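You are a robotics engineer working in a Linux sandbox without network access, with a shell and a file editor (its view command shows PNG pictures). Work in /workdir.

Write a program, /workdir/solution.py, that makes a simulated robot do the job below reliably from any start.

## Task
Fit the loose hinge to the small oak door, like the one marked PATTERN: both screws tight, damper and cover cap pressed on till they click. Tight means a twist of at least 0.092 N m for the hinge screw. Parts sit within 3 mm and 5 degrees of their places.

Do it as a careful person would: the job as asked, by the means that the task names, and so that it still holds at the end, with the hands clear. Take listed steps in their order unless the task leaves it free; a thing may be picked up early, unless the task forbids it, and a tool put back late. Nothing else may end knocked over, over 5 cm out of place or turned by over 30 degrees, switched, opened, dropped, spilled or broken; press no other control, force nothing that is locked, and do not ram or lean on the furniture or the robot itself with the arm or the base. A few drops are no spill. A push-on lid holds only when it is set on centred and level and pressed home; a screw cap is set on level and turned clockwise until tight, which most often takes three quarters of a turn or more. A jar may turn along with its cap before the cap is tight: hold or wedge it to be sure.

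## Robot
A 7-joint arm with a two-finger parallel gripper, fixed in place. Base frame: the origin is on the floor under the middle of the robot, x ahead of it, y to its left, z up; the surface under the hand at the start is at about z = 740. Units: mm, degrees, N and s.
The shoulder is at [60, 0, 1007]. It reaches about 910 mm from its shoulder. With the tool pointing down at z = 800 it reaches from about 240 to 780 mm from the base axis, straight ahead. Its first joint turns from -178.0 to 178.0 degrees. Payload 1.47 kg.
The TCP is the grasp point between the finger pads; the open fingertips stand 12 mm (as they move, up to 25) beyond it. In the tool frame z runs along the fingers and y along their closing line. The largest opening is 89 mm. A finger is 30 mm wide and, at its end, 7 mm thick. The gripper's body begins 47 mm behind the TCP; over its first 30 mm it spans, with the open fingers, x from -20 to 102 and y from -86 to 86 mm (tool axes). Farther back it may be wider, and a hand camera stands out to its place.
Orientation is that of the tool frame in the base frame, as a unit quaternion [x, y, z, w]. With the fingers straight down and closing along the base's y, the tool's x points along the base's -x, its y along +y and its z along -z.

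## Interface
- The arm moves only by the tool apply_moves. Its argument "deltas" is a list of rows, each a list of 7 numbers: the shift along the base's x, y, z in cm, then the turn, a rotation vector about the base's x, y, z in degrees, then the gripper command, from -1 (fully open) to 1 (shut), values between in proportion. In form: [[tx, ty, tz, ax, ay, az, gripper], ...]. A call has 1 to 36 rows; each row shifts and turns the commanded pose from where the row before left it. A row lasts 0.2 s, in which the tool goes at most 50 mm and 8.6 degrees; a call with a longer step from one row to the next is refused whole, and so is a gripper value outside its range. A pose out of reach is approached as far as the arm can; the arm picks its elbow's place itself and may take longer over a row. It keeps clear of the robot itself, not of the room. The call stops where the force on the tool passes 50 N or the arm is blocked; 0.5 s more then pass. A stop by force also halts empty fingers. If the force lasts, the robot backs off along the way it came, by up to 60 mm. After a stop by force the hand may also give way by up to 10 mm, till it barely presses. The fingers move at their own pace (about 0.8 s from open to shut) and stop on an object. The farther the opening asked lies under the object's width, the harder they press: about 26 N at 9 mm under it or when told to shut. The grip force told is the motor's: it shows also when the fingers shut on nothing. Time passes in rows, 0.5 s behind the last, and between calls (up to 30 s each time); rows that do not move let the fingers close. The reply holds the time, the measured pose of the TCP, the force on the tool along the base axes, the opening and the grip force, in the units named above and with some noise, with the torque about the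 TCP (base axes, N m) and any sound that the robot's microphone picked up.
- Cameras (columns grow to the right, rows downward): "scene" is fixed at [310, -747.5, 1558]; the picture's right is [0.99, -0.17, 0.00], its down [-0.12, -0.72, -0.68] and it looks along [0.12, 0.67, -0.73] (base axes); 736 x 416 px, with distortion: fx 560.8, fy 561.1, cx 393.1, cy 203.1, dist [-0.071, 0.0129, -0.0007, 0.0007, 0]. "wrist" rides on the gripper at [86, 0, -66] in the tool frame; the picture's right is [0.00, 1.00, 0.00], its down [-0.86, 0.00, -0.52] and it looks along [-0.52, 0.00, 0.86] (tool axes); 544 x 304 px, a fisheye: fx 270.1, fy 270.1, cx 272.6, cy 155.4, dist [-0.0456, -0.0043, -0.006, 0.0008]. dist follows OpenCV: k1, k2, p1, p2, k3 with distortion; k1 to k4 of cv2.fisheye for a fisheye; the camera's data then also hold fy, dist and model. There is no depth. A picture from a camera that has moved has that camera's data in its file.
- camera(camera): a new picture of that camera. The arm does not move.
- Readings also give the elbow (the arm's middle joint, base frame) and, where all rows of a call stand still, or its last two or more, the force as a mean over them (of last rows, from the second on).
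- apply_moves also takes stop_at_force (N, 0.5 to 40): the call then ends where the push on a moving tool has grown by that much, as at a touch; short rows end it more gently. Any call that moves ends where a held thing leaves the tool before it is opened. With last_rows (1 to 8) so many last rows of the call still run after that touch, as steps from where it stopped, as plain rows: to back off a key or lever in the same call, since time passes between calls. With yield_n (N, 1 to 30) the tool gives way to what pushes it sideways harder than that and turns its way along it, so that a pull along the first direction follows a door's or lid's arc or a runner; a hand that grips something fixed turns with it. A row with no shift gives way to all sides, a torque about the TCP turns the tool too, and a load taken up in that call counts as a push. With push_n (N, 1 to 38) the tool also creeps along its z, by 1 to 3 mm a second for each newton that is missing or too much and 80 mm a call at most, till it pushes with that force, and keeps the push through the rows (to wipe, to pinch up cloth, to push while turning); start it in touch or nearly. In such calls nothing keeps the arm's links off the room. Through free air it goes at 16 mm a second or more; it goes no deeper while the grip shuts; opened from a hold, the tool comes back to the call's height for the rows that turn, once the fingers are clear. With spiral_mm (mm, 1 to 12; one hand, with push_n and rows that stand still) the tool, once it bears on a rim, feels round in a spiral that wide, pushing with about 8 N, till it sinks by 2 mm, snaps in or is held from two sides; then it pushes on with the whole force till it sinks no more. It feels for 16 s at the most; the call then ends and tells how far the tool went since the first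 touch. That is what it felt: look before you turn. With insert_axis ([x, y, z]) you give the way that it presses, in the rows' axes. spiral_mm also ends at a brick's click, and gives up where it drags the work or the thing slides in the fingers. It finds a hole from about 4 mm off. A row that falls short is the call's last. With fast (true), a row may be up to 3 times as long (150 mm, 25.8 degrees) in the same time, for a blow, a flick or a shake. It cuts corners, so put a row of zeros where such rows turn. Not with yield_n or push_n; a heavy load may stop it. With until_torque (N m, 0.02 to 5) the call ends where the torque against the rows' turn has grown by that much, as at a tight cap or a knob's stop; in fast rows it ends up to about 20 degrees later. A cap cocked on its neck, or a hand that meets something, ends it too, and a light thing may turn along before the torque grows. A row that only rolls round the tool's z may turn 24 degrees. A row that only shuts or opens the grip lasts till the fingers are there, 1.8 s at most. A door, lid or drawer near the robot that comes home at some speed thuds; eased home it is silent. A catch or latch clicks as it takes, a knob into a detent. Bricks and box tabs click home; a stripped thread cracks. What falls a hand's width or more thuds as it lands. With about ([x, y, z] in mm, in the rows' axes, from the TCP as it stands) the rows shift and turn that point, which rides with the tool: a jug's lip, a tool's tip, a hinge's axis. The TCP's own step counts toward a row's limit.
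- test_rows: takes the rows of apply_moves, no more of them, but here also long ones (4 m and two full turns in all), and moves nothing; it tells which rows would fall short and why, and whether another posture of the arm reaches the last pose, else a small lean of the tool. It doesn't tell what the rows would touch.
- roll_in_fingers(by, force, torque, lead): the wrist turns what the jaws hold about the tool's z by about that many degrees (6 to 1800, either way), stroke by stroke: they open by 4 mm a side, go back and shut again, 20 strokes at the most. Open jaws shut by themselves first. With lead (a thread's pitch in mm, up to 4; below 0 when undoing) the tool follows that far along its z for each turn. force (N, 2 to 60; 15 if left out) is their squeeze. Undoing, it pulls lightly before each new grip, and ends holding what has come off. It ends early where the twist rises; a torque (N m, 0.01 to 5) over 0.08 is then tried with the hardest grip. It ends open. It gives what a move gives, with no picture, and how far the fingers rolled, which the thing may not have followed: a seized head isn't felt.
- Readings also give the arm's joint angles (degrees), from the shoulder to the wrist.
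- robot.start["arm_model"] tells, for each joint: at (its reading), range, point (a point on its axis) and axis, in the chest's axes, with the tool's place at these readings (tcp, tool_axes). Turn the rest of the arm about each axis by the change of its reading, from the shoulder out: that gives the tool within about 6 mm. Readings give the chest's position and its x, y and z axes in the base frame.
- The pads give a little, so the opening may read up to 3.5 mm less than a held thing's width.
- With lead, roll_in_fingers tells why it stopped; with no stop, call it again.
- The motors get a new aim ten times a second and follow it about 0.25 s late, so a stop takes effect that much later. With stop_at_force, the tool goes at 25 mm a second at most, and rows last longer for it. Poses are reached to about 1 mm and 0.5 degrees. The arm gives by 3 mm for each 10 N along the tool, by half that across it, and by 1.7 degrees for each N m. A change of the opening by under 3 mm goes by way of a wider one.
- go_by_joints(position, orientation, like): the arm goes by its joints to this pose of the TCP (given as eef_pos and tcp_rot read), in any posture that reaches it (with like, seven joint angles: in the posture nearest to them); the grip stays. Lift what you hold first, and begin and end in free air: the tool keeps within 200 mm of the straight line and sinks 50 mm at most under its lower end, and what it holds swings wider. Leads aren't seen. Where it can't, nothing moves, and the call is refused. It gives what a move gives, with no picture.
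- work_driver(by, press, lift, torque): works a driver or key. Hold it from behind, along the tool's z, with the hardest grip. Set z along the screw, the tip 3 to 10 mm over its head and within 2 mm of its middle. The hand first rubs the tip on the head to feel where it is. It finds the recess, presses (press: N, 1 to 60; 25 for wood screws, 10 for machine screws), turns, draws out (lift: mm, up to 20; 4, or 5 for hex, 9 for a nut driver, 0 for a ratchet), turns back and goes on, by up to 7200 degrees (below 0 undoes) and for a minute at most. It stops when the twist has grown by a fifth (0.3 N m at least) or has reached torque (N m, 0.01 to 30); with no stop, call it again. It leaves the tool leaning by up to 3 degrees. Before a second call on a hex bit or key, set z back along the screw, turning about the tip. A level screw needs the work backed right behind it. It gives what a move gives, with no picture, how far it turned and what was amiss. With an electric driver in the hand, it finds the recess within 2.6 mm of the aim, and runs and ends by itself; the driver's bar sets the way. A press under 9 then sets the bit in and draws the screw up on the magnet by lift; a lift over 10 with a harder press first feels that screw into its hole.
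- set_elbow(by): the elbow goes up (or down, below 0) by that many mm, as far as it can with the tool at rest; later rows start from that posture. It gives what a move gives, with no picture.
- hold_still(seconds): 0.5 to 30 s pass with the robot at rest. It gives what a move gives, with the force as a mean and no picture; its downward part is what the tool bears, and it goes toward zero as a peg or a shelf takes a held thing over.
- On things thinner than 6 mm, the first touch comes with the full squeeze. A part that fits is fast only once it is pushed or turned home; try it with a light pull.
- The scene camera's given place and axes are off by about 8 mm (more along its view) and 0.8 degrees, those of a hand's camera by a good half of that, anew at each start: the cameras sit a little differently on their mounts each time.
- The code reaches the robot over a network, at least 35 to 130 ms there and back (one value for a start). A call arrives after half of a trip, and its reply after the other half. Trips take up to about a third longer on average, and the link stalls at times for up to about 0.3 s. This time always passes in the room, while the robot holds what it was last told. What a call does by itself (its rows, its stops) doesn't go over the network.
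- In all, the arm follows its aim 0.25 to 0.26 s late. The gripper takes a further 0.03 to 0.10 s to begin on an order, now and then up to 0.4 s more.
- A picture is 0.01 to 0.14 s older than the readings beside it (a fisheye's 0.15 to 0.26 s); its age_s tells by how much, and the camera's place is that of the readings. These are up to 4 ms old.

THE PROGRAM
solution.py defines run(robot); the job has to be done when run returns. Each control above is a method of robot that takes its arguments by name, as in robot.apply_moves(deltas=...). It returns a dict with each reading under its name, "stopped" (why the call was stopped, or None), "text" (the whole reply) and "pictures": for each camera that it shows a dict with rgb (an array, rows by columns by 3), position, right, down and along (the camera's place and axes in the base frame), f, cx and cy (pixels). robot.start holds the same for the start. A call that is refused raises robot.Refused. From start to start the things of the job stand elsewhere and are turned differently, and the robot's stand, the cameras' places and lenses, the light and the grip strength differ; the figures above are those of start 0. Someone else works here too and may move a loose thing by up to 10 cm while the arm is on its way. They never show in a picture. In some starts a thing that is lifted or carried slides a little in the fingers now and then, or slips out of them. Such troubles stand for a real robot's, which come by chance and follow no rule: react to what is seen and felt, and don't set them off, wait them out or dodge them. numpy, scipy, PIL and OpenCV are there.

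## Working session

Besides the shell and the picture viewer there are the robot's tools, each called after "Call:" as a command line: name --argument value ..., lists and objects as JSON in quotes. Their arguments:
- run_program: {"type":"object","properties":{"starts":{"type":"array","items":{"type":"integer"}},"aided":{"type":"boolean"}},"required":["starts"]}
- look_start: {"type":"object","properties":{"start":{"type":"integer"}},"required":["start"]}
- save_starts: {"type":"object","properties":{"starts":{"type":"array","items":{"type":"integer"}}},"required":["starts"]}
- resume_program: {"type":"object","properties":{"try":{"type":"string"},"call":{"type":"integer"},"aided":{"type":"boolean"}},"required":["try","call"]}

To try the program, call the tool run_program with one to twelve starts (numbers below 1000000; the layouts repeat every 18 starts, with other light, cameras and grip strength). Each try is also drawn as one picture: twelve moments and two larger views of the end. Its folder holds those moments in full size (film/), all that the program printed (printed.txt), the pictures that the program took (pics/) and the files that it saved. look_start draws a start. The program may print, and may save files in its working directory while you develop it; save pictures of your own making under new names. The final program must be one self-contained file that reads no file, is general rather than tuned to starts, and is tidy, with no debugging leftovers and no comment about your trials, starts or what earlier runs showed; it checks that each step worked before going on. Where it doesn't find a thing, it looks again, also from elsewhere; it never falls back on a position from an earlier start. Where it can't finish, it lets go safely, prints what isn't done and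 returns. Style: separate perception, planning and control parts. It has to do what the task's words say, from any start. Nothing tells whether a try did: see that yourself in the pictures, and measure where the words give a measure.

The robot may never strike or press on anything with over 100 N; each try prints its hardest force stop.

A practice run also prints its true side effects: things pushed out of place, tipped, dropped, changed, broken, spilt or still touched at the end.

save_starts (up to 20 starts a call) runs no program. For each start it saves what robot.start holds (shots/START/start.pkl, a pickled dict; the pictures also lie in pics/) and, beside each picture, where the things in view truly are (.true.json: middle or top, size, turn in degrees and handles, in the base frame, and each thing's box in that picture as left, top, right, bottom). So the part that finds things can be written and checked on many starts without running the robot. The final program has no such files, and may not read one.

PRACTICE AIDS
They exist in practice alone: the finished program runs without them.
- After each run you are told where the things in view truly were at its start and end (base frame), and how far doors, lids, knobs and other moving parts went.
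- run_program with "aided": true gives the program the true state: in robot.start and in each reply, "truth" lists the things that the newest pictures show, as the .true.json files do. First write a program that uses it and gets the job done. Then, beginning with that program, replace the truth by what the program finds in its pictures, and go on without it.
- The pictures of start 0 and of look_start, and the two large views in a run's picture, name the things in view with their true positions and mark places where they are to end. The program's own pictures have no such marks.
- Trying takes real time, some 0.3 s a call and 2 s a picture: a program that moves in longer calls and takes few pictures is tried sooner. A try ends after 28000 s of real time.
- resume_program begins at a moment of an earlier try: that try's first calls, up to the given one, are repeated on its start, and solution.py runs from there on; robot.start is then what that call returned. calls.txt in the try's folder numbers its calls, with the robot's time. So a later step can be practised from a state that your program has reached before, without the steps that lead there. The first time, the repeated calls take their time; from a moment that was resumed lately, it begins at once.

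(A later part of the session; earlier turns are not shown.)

View /workdir/pics/m.png

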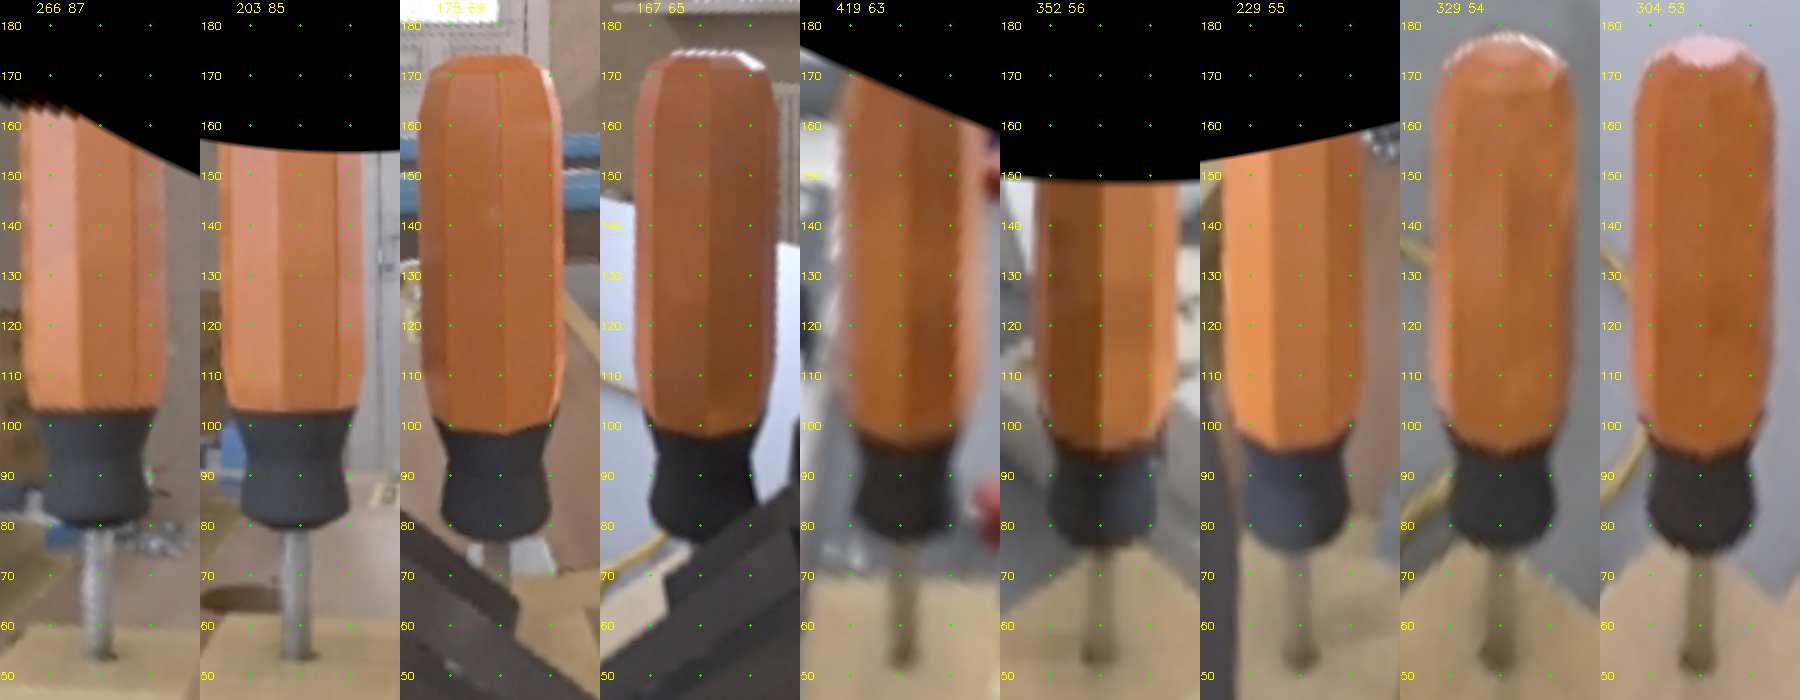

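View /workdir/pics/m2.png

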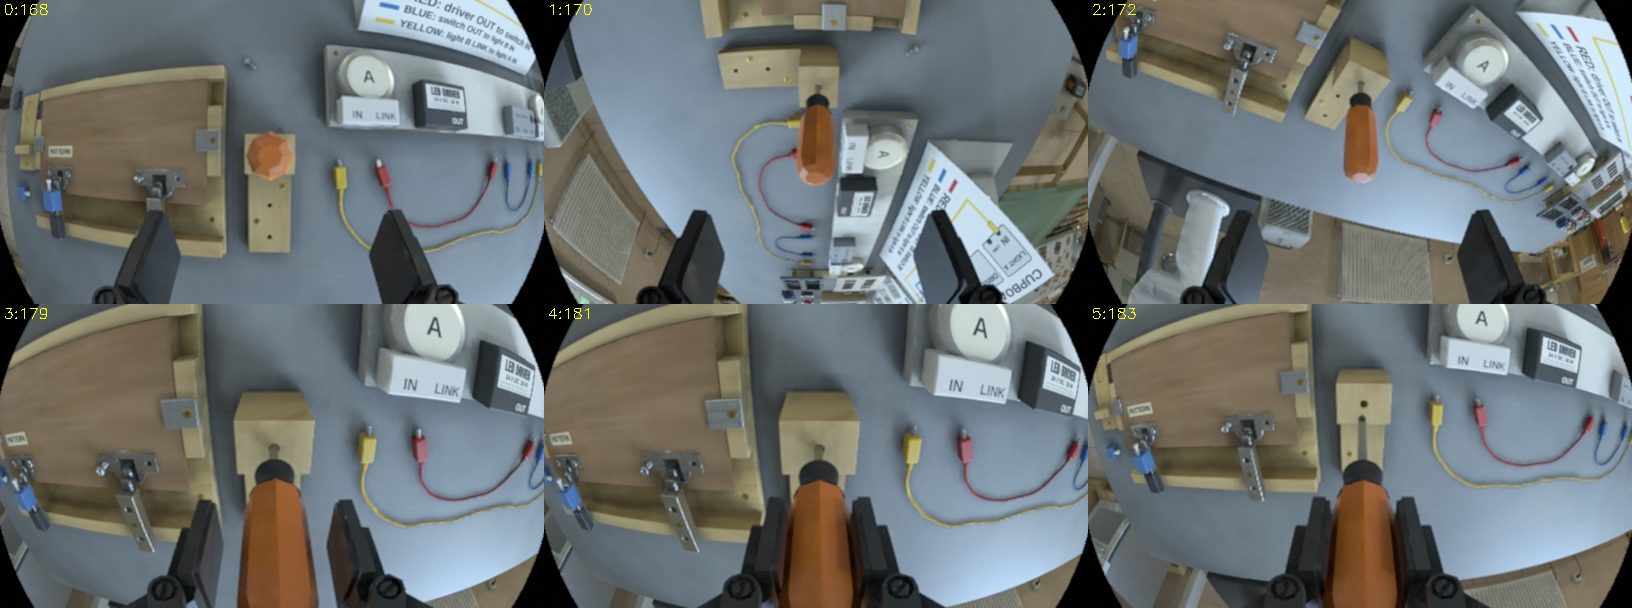

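```bash
cd /workdir && ls && ls src dev && wc -l src/* && cat src/00_head.py src/10_shapes.py
```

```text
Th.npy
dev
hin.pkl
hm.npz
mont.py
ov.py
pics
pl.py
runs
shots
solution.py
src
start0
t.py
t2.py
dev:
__pycache__
base.py
coarse.py
collect.py
lab.py
sfm.py

src:
00_head.py
10_shapes.py
20_view.py
21_parts.py
30_kin.py
31_plan.py
   92 src/00_head.py
  150 src/10_shapes.py
  212 src/20_view.py
  110 src/21_parts.py
   70 src/30_kin.py
   62 src/31_plan.py
  696 total
"""Fit a cup hinge to a door: seat it, drive both screws tight, clip on the damper and the cover cap.

The file has five parts: geometry, shapes of the things, perception, planning, and control with the job itself.
Lengths are in mm, angles in degrees, poses are 4 x 4 matrices in the base frame unless named otherwise.
"""
import itertools
from dataclasses import dataclass
from functools import cached_property

import cv2
import numpy as np
from scipy.spatial.transform import Rotation

# ======================================================================================================================
# Geometry
# ======================================================================================================================

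X, Y, Z = np.eye(3)


def rot(vector):
    return Rotation.from_rotvec(np.asarray(vector, float), degrees=True).as_matrix()


def rotvec(matrix):
    return Rotation.from_matrix(matrix).as_rotvec(degrees=True)


def pose(position=(0, 0, 0), rotation=np.eye(3)):
    result = np.eye(4)
    result[:3, :3], result[:3, 3] = rotation, position
    return result


def shift(x=0.0, y=0.0, z=0.0):
    return pose((x, y, z))


def turn(x=0.0, y=0.0, z=0.0):
    return pose(rotation=rot((x, y, z)))


def inverse(frame):
    return pose(-frame[:3, :3].T @ frame[:3, 3], frame[:3, :3].T)


def apply(frame, points):
    return np.asarray(points, float) @ frame[:3, :3].T + frame[:3, 3]


def norm(vectors):
    return np.linalg.norm(vectors, axis=-1)


def unit(vectors):
    return vectors / (norm(vectors)[..., None] + 1e-12)


def wrap(angle):
    return (angle + 180) % 360 - 180


def bearing(vector):
    return np.degrees(np.arctan2(vector[..., 1], vector[..., 0]))


def angle_between(a, b):
    return np.degrees(np.arccos(np.clip(unit(a) @ unit(b), -1, 1)))


def distance(frame, other):
    return norm(frame[:3, 3] - other[:3, 3])


def hand_down(heading, pitch=0.0):
    """Tool orientation with the fingers down and the camera's side towards heading; pitch swings the tips that way."""
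    return rot(heading * Z) @ np.diag([1.0, -1, -1]) @ rot(pitch * Y)


def heading_of(tool):
    """The heading of a tool pose (or of many) that points roughly down."""
    return np.degrees(np.arctan2(tool[..., 0, 1] + tool[..., 1, 0], tool[..., 0, 0] - tool[..., 1, 1]))


def lattice(*axes):
    return np.stack(np.meshgrid(*axes, indexing="ij"), -1).astype(float)


class Trouble(Exception):
    """A step did not work."""


# ======================================================================================================================
# Shapes of the things
# ======================================================================================================================

@dataclass(frozen=True, eq=False)
class Shape:
    """Boxes (x0, x1, y0, y1, z0, z1), level rings (x, y, z, radius) and rods (end, end, radius) in a thing's frame."""
    name: str
    boxes: tuple = ()
    rings: tuple = ()
    rods: tuple = ()
    spacing: float = 2.0

    def cloud(self, spacing=2.0):
        """Points that fill the shape."""
        points = [box_points(box, spacing) for box in self.boxes]
        for first, last, radius in self.rods:
            ring = circle(np.subtract(last, first), radius, spacing)[0]
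            points += [centre + scale * ring for centre in line(first, last, spacing) for scale in (0.3, 1)]
        return np.concatenate(points)

    @cached_property
    def middle(self):
        points = self.cloud(20)
        return (points.min(0) + points.max(0)) / 2

    def hides(self, points, eye):
        """Which of the points lie behind the shape, seen from the eye."""
        boxes, sight = np.reshape(self.boxes, (-1, 1, 3, 2)), unit(eye - points)
        crossings = (boxes - points[..., None]) / (sight[..., None] + 1e-9)
        hidden = (crossings.max(3).min(2) > np.maximum(crossings.min(3).max(2), 0.3)).any(0)
        for first, last, radius in self.rods:
            length, axis = norm(np.subtract(last, first)), unit(np.subtract(last, first))
            height, climb = (points - first) @ axis, sight @ axis + 1e-9
            offset, drift = points - first - height[:, None] * axis, sight - climb[:, None] * axis
            near, far = np.sort([-height / climb, (length - height) / climb], 0)
            closest = np.clip(-(offset * drift).sum(1) / (norm(drift) ** 2 + 1e-9), np.maximum(near, 0.3), far)
            hidden |= (far > 0.3) & (norm(offset + closest[:, None] * drift) < radius - 0.2)
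        return hidden

    @cached_property
    def creases(self):
        """Points and directions of the rings and of those box edges that don't lie flat in another box's face."""
        boxes, parts = np.reshape(self.boxes, (-1, 3, 2)), []
        for box in boxes:
            for first, last in itertools.combinations(np.array(list(itertools.product(*box)), float), 2):
                if np.count_nonzero(first - last) == 1:
                    points, directions = stroke(first, last, self.spacing)
                    round_about = points[:, None, None] + box_points((-0.01, 0.01) * 3, 1)[:, None]
                    filled = ((round_about > boxes[..., 0]) & (round_about < boxes[..., 1])).all(3).any(2).sum(1)
                    parts.append((points[filled % 4 > 0], directions[filled % 4 > 0]))
        for *centre, radius in self.rings:
            ring, directions = circle(Z, radius, 2)
            parts.append((ring + centre, directions))
        return parts

    def outline(self, eye):
        """Points on the edges that show from the eye, and the edges' directions there."""
        parts = list(self.creases)
        for *ends, radius in self.rods:
            first, last = np.array(ends, float)
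            side = radius * unit(np.cross(last - first, eye - first))
            for end, other, offset in ((first, last, side), (last, first, -side)):
                ring, directions = circle(end - other, radius, self.spacing)
                shown = ((eye - end) @ (end - other) > 0) | (ring @ (eye - end) > 0)
                parts += [(end + ring[shown], directions[shown]), stroke(end + offset, other + offset, self.spacing)]
        points, directions = map(np.concatenate, zip(*parts))
        shown = ~self.hides(points, eye)
        return points[shown], directions[shown]


def line(first, last, spacing):
    return np.linspace(first, last, int(np.linalg.norm(np.subtract(last, first)) / spacing) + 2)


def stroke(first, last, spacing):
    """Points between two ends, and the direction at each."""
    points = line(first, last, spacing)
    return (points[1:] + points[:-1]) / 2, unit(np.diff(points, axis=0))


def circle(axis, radius, spacing):
    """Points round the origin and the directions along the circle."""
    axis = unit(np.asarray(axis, float))
    angles = np.linspace(0, 360, max(12, int(2 * np.pi * radius / spacing)), endpoint=False)
    spokes = rot(angles[:, None] * axis) @ unit(np.cross(axis, Y))
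    return radius * spokes, np.cross(axis, spokes)


def box_points(box, spacing):
    return lattice(*(line(low, high, spacing) for low, high in np.reshape(box, (3, 2)))).reshape(-1, 3)


# The jig's frame has its origin on the table under the door's cup hole, y towards the PATTERN hinge, z up.
TABLE_HEIGHT, DOOR = 740, 30
JIG = Shape("jig", spacing=6, rings=((0, 0, 30.5, 17.1), (6, 24, 30.5, 2.3), (6, -24, 30.5, 2.3)), boxes=(
    (-22.6, 124.8, -58.2, 238.2, 12, 30.4),   # door
    (-86, 141.3, -75.3, 255.3, 1.2, 12),      # base board
    (-85.3, -64.6, -75, 255, 12, 38.2),       # front rail
    (124.9, 140.7, -75, 255, 12, 28),         # back rail
    (10.3, 90.3, -75, -59, 12, 30.5),         # side blocks
    (10.3, 90.3, 238.8, 255, 12, 30.5),
    (38.5, 62.5, -75.3, -46, 31.5, 33.5),     # clamps
    (38.5, 62.5, 225.6, 255.3, 31.5, 33.5),
    (-84.8, 56.5, -155.3, -104.8, 1, 13.8),   # stand of the screwdriver
    (15.5, 56, -155, -105, 13.8, 60.4),
    (5, 145.8, 290, 350.6, 1.2, 6),           # rest for the hinge
    (35.2, 50.5, 290, 350.6, 6, 22.4)))
TABLE = (-362, 472, -600, 432)
KEEP_OUT = ((60, 200, -600, -195, 0, 60), (195, 415, -600, -240, 0, 330))  # the lamp board and its sign
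HINGE_PLACE, PATTERN_PLACE = shift(0, 0, DOOR), shift(0, 180, DOOR)
DRIVER_PLACE = shift(35.5, -130, 6)

# The hinge's frame has its origin in the middle of the cup, level with the flange's underside; the arm points to -x.
HINGE = Shape("hinge", rods=(((0, 0, 0), (0, 0, 0.7), 18.7),),
              boxes=((-90, -15.1, -9, 9, 8.2, 21.1), (-3.2, 16.1, -32.1, -9.2, 0.6, 1.5), (-3.2, 16.1, 9.2, 32.1, 0.6, 1.5),
                     (10.8, 16.1, -9.2, 9.2, 0.6, 1.5)),
              rings=((-31, 0, 21.1, 3.5), (-70, 0, 21.1, 3.5), (-50, 0, 21.4, 3.6), (6, 24, 1.5, 2.7), (6, -24, 1.5, 2.7)))
SCREW = Shape("screw", rods=(((0, 0, -15), (0, 0, -2), 2.4), ((0, 0, -2), (0, 0, 2), 4.5)), spacing=1)
DAMPER = Shape("damper", rods=(((14, 0, 15), (27, 0, 15), 2.8), ((27, 0, 15), (30, 0, 15), 4.3)), boxes=(
    (-13.9, 13.9, -11.9, 11.9, 9.6, 20.3), (-13.9, 13.9, -11.9, -9.6, 0, 9.6), (-13.9, 13.9, 9.6, 11.9, 0, 9.6)))
CAP = Shape("cover cap", boxes=(
    (-16.8, 16.8, -11.8, 11.8, 8.6, 12.3), (-16.8, 16.8, -11.8, -9.9, 0, 8.6), (-16.8, 16.8, 9.9, 11.8, 0, 8.6)))
DRIVER = Shape("screwdriver", rods=(((0, 0, 0), (0, 0, 80), 3), ((0, 0, 80), (0, 0, 174), 14.5)))
DAMPER_PLACE, CAP_PLACE = shift(-31, 0, 14), shift(-70, 0, 14)

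CAMERA_TILT = 31.1
CAMERA_MOUNT = shift(86, 0, -66) @ turn(y=-CAMERA_TILT) @ turn(z=90)
FULL_GAP = 89


def fingertip(gap):
    """How far the fingertips stand beyond the TCP."""
    return np.interp(gap, [24, 40, 60, FULL_GAP], [25, 24, 20.7, 12])


def finger_boxes(gap):
    tip, inner = fingertip(gap), gap / 2
    return [(-15, 15, *sorted((side * inner, side * (inner + thickness))), tip - far, tip - near)
            for side in (1, -1) for thickness, near, far in ((7, 0, 20), (15, 20, 42), (32, 42, 80))]


def hand_points(gap):
    """Points of the fingers, and of the rest of the hand and wrist with some room to spare."""
    body = ((-24, 24, -gap / 2 - 52, gap / 2 + 52, -77, -42), (-46, 46, -72, 72, -175, -70), (-68, -35, -38, 38, -130, -58),
            (40, 122, -28, 28, -150, -46), (-65, 65, -65, 65, -320, -175))
    return np.concatenate([box_points(box, 4 + (box[3] - box[2]) / 3) for box in finger_boxes(gap)]
                          + [box_points(box, 26) for box in body])
```

```bash
cd /workdir && cat src/20_view.py src/21_parts.py
```

```text
# ======================================================================================================================
# Perception
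# ======================================================================================================================

def blur(image, sigma):
    return cv2.GaussianBlur(image, (0, 0), sigma)


def pick(image, pixels):
    """The image's values at pixel positions; zero outside of it."""
    flat = pixels.reshape(-1, 2).astype(np.float32)
    rows = np.pad(flat, ((0, 1024 - len(flat) % 1024), (0, 0))).reshape(-1, 1024, 2)
    values = cv2.remap(image, rows, None, cv2.INTER_LINEAR).reshape(-1, *image.shape[2:])
    return values[:len(flat)].reshape(pixels.shape[:-1] + image.shape[2:])


def doubled(directions):
    """Unit directions in a picture with their angle doubled, which makes opposite ones alike."""
    return np.stack([directions[..., 0] ** 2 - directions[..., 1] ** 2, 2 * directions.prod(-1)], -1)


class View:
    """A picture with its camera; for the hand's camera also the tool's pose, the mount and the finger gap."""

    def __init__(self, picture, tcp=None, mount=CAMERA_MOUNT, gap=None):
        self.rgb, self.mount, self.gap, self.softened = picture["rgb"], mount, gap, {}
        self.focal, self.centre = np.array([picture["f"], picture["fy"]]), np.array([picture["cx"], picture["cy"]])
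        self.distortion, self.fisheye = np.array(picture["dist"]), picture["model"] == "fisheye"
        axes = rot(rotvec(np.array([picture["right"], picture["down"], picture["along"]]).T))
        self.tool = pose(picture["position"], axes) @ inverse(CAMERA_MOUNT)
        if tcp is not None:
            self.tool[:3, 3] = tcp

    @property
    def frame(self):
        return self.tool @ self.mount

    @property
    def eye(self):
        return self.frame[:3, 3]

    def pixels(self, points):
        """Where points given in the camera's own frame show."""
        k, sideways = self.distortion, points[..., :2]
        radius = np.hypot(points[..., :1], points[..., 1:2]) + 1e-9
        angle = np.minimum(np.arctan2(radius, points[..., 2:]), 1.3)
        if self.fisheye:
            ideal = sideways * (angle / radius * np.polyval([*k[::-1], 1], angle ** 2))
        else:
            flat, square = sideways * np.tan(angle) / radius, np.tan(angle) ** 2
            ideal = flat * (np.polyval([k[4], k[1], k[0], 1], square) + 2 * flat @ k[[3, 2], None]) + square * k[[3, 2]]
        return ideal * self.focal + self.centre

    def project(self, points):
        return self.pixels(apply(inverse(self.frame), points))

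    def rays(self, pixels):
        """The directions in which the hand's camera sees these pixels."""
        flat = cv2.fisheye.undistortPoints(((pixels - self.centre) / self.focal)[None], np.eye(3), self.distortion)[0]
        return np.c_[flat, np.ones(len(flat))] @ self.frame[:3, :3].T

    def sample(self, image, points):
        return pick(image, self.project(points))

    def scale(self, point):
        """Pixels per mm at a point."""
        return self.focal[0] / norm(point - self.eye)

    @cached_property
    def open(self):
        """1 where the room shows, 0 on the fingers and beyond the lens."""
        mask = np.full(self.rgb.shape[:2], not self.fisheye, np.uint8)
        if self.fisheye:
            cv2.circle(mask, np.rint(self.centre).astype(int), int(0.99 * self.focal[0]), 1, -1)
            for box in finger_boxes(self.gap):
                corners = self.pixels(apply(inverse(self.mount), box_points(box, 15)))
                cv2.fillConvexPoly(mask, cv2.convexHull(np.rint(corners).astype(np.int32)), 0)
        return cv2.erode(mask, np.ones((3, 3)), borderValue=0).astype(np.float32)

    @cached_property
    def colours(self):
        """Logarithmic brightness, yellowness and redness."""
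        red, green, blue = np.log(blur(self.rgb.astype(np.float32), 0.6) + 12).transpose(2, 0, 1)
        return np.dstack([(red + green + blue) / 3, green - blue, red - green])

    @cached_property
    def edges(self):
        """The doubled direction across the edge at each pixel, scaled by how much it stands out from its neighbours."""
        along_x, along_y = (cv2.Scharr(self.colours, -1, *order, scale=1 / 32) for order in ((1, 0), (0, 1)))
        strength = (along_x ** 2 + along_y ** 2).sum(2)
        field = np.dstack([(along_x ** 2 - along_y ** 2).sum(2), 2 * (along_x * along_y).sum(2)])
        return field * (self.open / np.sqrt((strength + 2e-4) * (blur(strength, 2.5) + 4e-4)))[..., None]

    def soft_edges(self, sigma):
        sigma = round(2 * sigma) / 2
        if sigma not in self.softened:
            self.softened[sigma] = blur(self.edges, sigma) * (1 + sigma ** 2) ** 0.5 if sigma else self.edges
        return self.softened[sigma]


def nudge(frame, step, anchor):
    """The frame shifted by step[:3] and turned by step[3:6], along the anchor's axes and about its origin."""
    return anchor @ pose(step[:3], rot(step[3:6])) @ inverse(anchor) @ frame


def traced(shape, frame, view):
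    """The shape's edge points in sight, their pixels and the directions across the edges in the picture."""
    points, directions = shape.outline(apply(inverse(frame), view.eye))
    pixels = view.project(apply(frame, points))
    across = unit(view.project(apply(frame, points + 0.1 * directions)) - pixels) @ [[0, 1], [-1, 0]]
    shown = pick(view.open, pixels) > 0.5
    return points[shown], pixels[shown], across[shown]


def edge_scores(shape, frames, views, slack=0.0):
    """How well the shape's edges match the pictures, for frames that lie near each other; slack is in mm."""
    frames = np.asarray(frames)
    middle, total, count = frames[len(frames) // 2], np.zeros(len(frames)), 20
    for view in views:
        points, _, across = traced(shape, middle, view)
        field = view.soft_edges(slack * view.scale(middle[:3, 3]))
        seen = inverse(view.frame) @ frames
        pixels = view.pixels(points @ seen[:, :3, :3].transpose(0, 2, 1) + seen[:, None, :3, 3])
        total += np.einsum("fpk,pk->f", pick(field, pixels), doubled(across))
        count += len(points)
    return total / count


def match_edges(shape, frame, view, reach):
    """For each edge point, the picture's edge within about reach pixels: points, normals, line offsets and weights."""
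    points, pixels, across = traced(shape, frame, view)
    steps = np.arange(-2 * reach - 1, 2 * reach + 1.1, 0.5)
    profile = np.einsum("psk,pk->ps", pick(view.edges, pixels[:, None] + steps[:, None] * across[:, None]), doubled(across))
    before, here, after = profile[:, :-4], profile[:, 2:-2], profile[:, 4:]
    peaks = np.minimum(here, 1.2) * (here >= np.maximum(profile[:, 1:-3], profile[:, 3:-1])) * (here > 0.15)
    best = np.arange(len(points)), np.argmax(peaks * np.exp(-0.5 * (steps[2:-2] / reach) ** 2), 1)
    between = np.clip((after - before) / np.maximum(4 * here - 2 * after - 2 * before, 1e-3), -0.5, 0.5)
    return points, across, (pixels * across).sum(1) + steps[2:-2][best[1]] + between[best], peaks[best]


def align(shape, frame, views, spread, reaches=(4, 3, 2, 1.5, 1, 1), anchor=None, mount_spread=np.zeros(6)):
    """Pull the shape's edges onto those in the pictures, and return its frame.

    The spreads say how far the frame (see nudge) and the camera's mount may be off; the views take the better mount.
    """
    anchor = pose(apply(frame, shape.middle)) if anchor is None else anchor
    spread = np.r_[spread, mount_spread]
    free, step = np.flatnonzero(spread), np.zeros(12)

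    def seen_as(view, step):
        return nudge(nudge(frame, step, anchor), step[6:], view.frame)

    def errors(step):
        return np.concatenate([(view.project(apply(seen_as(view, step), points)) * across).sum(1) - offsets
                               for view, (points, across, offsets, _) in zip(views, matches)])

    for reach in reaches:
        matches = [match_edges(shape, seen_as(view, step), view, reach) for view in views]
        trust, error = np.concatenate([match[3] for match in matches]), errors(step)
        slopes = np.stack([(errors(step + 0.01 * np.eye(12)[k]) - error) / 0.01 for k in free], 1)
        change = np.zeros(len(free))
        for _ in range(4):
            weighted = slopes.T * trust / (1 + ((error + slopes @ change) / (0.6 * reach)) ** 2) / 2
            change = -np.linalg.solve(weighted @ slopes + np.diag(spread[free] ** -2.0),
                                      weighted @ error + step[free] / spread[free] ** 2)
        step[free] += change
    for view in views:
        view.mount = view.mount @ inverse(pose(step[6:9], rot(step[9:])))
    return nudge(frame, step, anchor)


def guess_jig(views):
    """The two likeliest frames of the jig, from the colours of its pine frame and its oak door seen from above."""
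    cell, half, centre = 6.0, 56, np.array([30.0, 95, 0])
    ground = lattice(*[np.arange(-1200, 1200, cell)] * 2, [TABLE_HEIGHT + 22])[:, :, 0]
    tints, cover = 0, 0.3
    for view in views:
        shown = view.sample(view.open, ground)
        tint = view.sample(blur(view.colours, 1), ground)[..., 1:] * (shown[..., None] * np.float32([1, 1.5]))
        tints += np.clip(tint - blur(tint, 12) * (shown / (blur(shown, 12) + 1e-3))[..., None], -0.25, 0.25)
        cover += shown[..., None]
    x, y = np.moveaxis(lattice(*[np.arange(-half, half + 1) * cell] * 2) + centre[:2], -1, 0)
    template = np.zeros((*x.shape, 2), np.float32)
    for box in JIG.boxes[::-1]:
        template[(x > box[0]) & (x < box[1]) & (y > box[2]) & (y < box[3])] = (0.35, 0.5) if box is JIG.boxes[0] else (0.55, 0.35)
    template = blur(template, 0.8) - blur(template, 5)
    found = []
    for heading in range(0, 360, 4):
        turned = cv2.warpAffine(template, cv2.getRotationMatrix2D((half, half), heading, 1), x.shape)
        _, score, _, (column, row) = cv2.minMaxLoc(cv2.matchTemplate(tints / cover, turned, cv2.TM_CCORR))
        place = shift(*ground[row + half, column + half, :2], TABLE_HEIGHT)
        found.append((score, place @ turn(z=heading) @ pose(-centre)))
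    frames = [frame for _, frame in sorted(found, key=lambda entry: -entry[0])]
    return frames[0], next(frame for frame in frames if angle_between(frame[:3, 0], frames[0][:3, 0]) > 25)


def find_jig(views):
    """The jig's frame, the correction of the camera's mount, and how well the edges match with both."""
    results = []
    for guess in guess_jig(views):
        frames = [nudge(guess, (x, y, 0, 0, 0, heading), guess @ pose(JIG.middle))
                  for x, y, heading in itertools.product(range(-15, 16, 5), range(-15, 16, 5), (-3, -1.5, 0, 1.5, 3))]
        results += zip(edge_scores(JIG, frames, views, slack=4), frames)
    return calibrate(max(results, key=lambda entry: entry[0])[1], views, (8, 6, 4, 3, 2, 1.5, 1))


def calibrate(jig, views, reaches):
    """Fit the jig's frame and the camera's mount together; the views take the new mount."""
    jig = align(JIG, jig, views, (10, 10, 5, 0, 0, 3), reaches, mount_spread=(5, 5, 8, 1, 1, 1))
    return jig, edge_scores(JIG, [jig], views)[0]


def disc(radius, thickness=-1):
    size = int(np.ceil(radius))
    return cv2.circle(np.zeros((2 * size + 1,) * 2, np.uint8), (size, size), int(round(radius)), 1, thickness)


def brass_cue(colours, scale):
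    """A small yellow spot with grey all round it: the adjusting screw on the hinge's arm."""
    yellow = blur(colours[..., 1], 0.8 * scale)
    return (yellow - cv2.dilate(yellow, disc(6.5 * scale, 1))) / 0.12


def blue_cue(colours, scale):
    return blur(np.clip((-colours[..., 1] - colours[..., 2] - 0.2) / 0.25, 0, 1), 6 * scale)


def patches(image, length):
    """What is left of the image without all that runs on straight for the given length."""
    size, background = int(length / 2), 0
    for angle in np.radians(np.arange(0, 180, 15)):
        end = np.rint(size * np.array([np.cos(angle), np.sin(angle)])).astype(int)
        bar = cv2.line(np.zeros((2 * size + 1,) * 2, np.uint8), size - end, size + end, 1)
        background = np.maximum(background, cv2.morphologyEx(image, cv2.MORPH_OPEN, bar))
    return np.maximum(image - background, 0)


def greyness(colours):
    return np.clip((0.25 - norm(colours[..., 1:])) / 0.1, 0, 1)


def dark_cue(colours, scale):
    """A grey patch of the cap's size that is darker than the surface round it."""
    dark = patches(6 - blur(colours[..., 0], scale), 52 * scale)
    return 1.5 * blur(np.minimum(dark / 0.3, 1) * greyness(colours), 7 * scale)


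def glint_cue(colours, scale):
    """A small patch of fine grey detail."""
    detail = blur(norm(colours - blur(colours, 1.5 * scale)), 1.5 * scale)
    return blur(np.clip((patches(detail, 26 * scale) - 0.005) / 0.04, 0, 1.5) * greyness(colours), 2.5 * scale)


def spot(views, cue, grey, heights, plausible):
    """Points that stand out by the cue in several views, best first, with their votes."""
    maps, points = [], []
    for view in views:
        scale = view.focal[0] * -view.frame[2, 2] / (view.eye[2] - heights[0] - 10)
        response = (cue(view.colours - grey, scale) * view.open).astype(np.float32)
        rows, columns = np.nonzero((response == cv2.dilate(response, np.ones((9, 9)))) & (response > 0.1))
        best = np.argsort(-response[rows, columns])[:60]
        rays = view.rays(np.vstack([np.c_[columns[best], rows[best]], view.centre]))
        points.append(view.eye + rays[:, None] * ((heights - view.eye[2]) / rays[:, 2:])[..., None])
        maps.append(np.clip(response, 0, 1))
    points = np.concatenate(points).reshape(-1, 3)
    points = points[plausible(points)]
    weights = np.array([view.sample(view.open, points) * view.scale(points) ** 2 for view in views])
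    weights /= weights.max(0) + 1e-9
    values = np.sqrt([view.sample(response, points) for view, response in zip(views, maps)])
    votes = ((weights * values).sum(0) / np.maximum(weights.sum(0) + 0.2, 2)) ** 2
    found = []
    while len(found) < 8 and votes.max(initial=0) > 0.06:
        found.append((points[votes.argmax()], votes.max()))
        votes[norm((points - found[-1][0])[:, :2]) < 14] = 0
    return found


def table_grey(views, jig):
    """The tint that the bare table has in these pictures."""
    points = apply(jig, box_points((-250, 300, -100, 400, 0, 0), 20))
    points = points[Terrain(jig).above(points, 30) > -1]
    tints = np.concatenate([view.sample(view.colours, points)[view.sample(view.open, points) == 1] for view in views])
    return np.median(tints, 0) * np.float32([0, 1, 1])


def best_views(views, point, terrain, count=5):
    """The nearest views that have the point in sight."""
    clear = [view for view in views if view.sample(view.open, point) > 0.5
             and terrain.above(line(point + 5 * Z, view.eye, 4)).min() > 0]
    return sorted(clear, key=lambda view: -view.scale(point))[:count]


def best_of(shape, groups, views, slack, spread):
    """Align the best frames out of groups of similar ones; returns the best score and its frame."""
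    scores = [edge_scores(shape, frames, views, slack) for frames in groups]
    results = []
    for index in np.argsort([-score.max() for score in scores])[:4]:
        frame = align(shape, groups[index][scores[index].argmax()], views, spread, np.linspace(1 + 2 * slack, 1, 5))
        results.append((edge_scores(shape, [frame], views)[0], frame))
    return max(results, key=lambda result: result[0])


def fit_hinge(views, brass):
    """The hinge's score and frame, given the place of its brass screw."""
    leans = [turn(z=yaw) @ turn(y=pitch) @ turn(x=roll) @ shift(50, 0, -21.4)
             for yaw in (-4, 0, 4) for pitch in (10, 0, -8, -16, -26) for roll in range(-36, 37, 12)]
    groups = [pose(brass) @ turn(z=heading) @ np.array(leans) for heading in range(0, 360, 12)]
    return best_of(HINGE, groups, views, 1.2, (3, 3, 3, 10, 10, 5))


def fit_resting(shape, rests, views, foot, radius):
    """The score and frame of a part that rests on a level surface within radius of foot, in one of its rests."""
    step = radius / 7
    offsets = np.array([pose(offset) for offset in box_points((-radius, radius) * 2 + (0, 0), step)[::2]])
    groups = []
    for rest in rests:
        resting = shift(*-apply(rest, shape.middle)[:2], -apply(rest, shape.cloud())[:, 2].min()) @ rest
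        upright_rod = not shape.boxes and abs(rest[2, 2]) > 0.99
        groups += [offsets @ pose(foot) @ turn(z=heading) @ resting for heading in range(0, 1 if upright_rod else 360, 10)]
    return best_of(shape, groups, views, step / 2, (3, 3, 0, 0, 0, 10))
```

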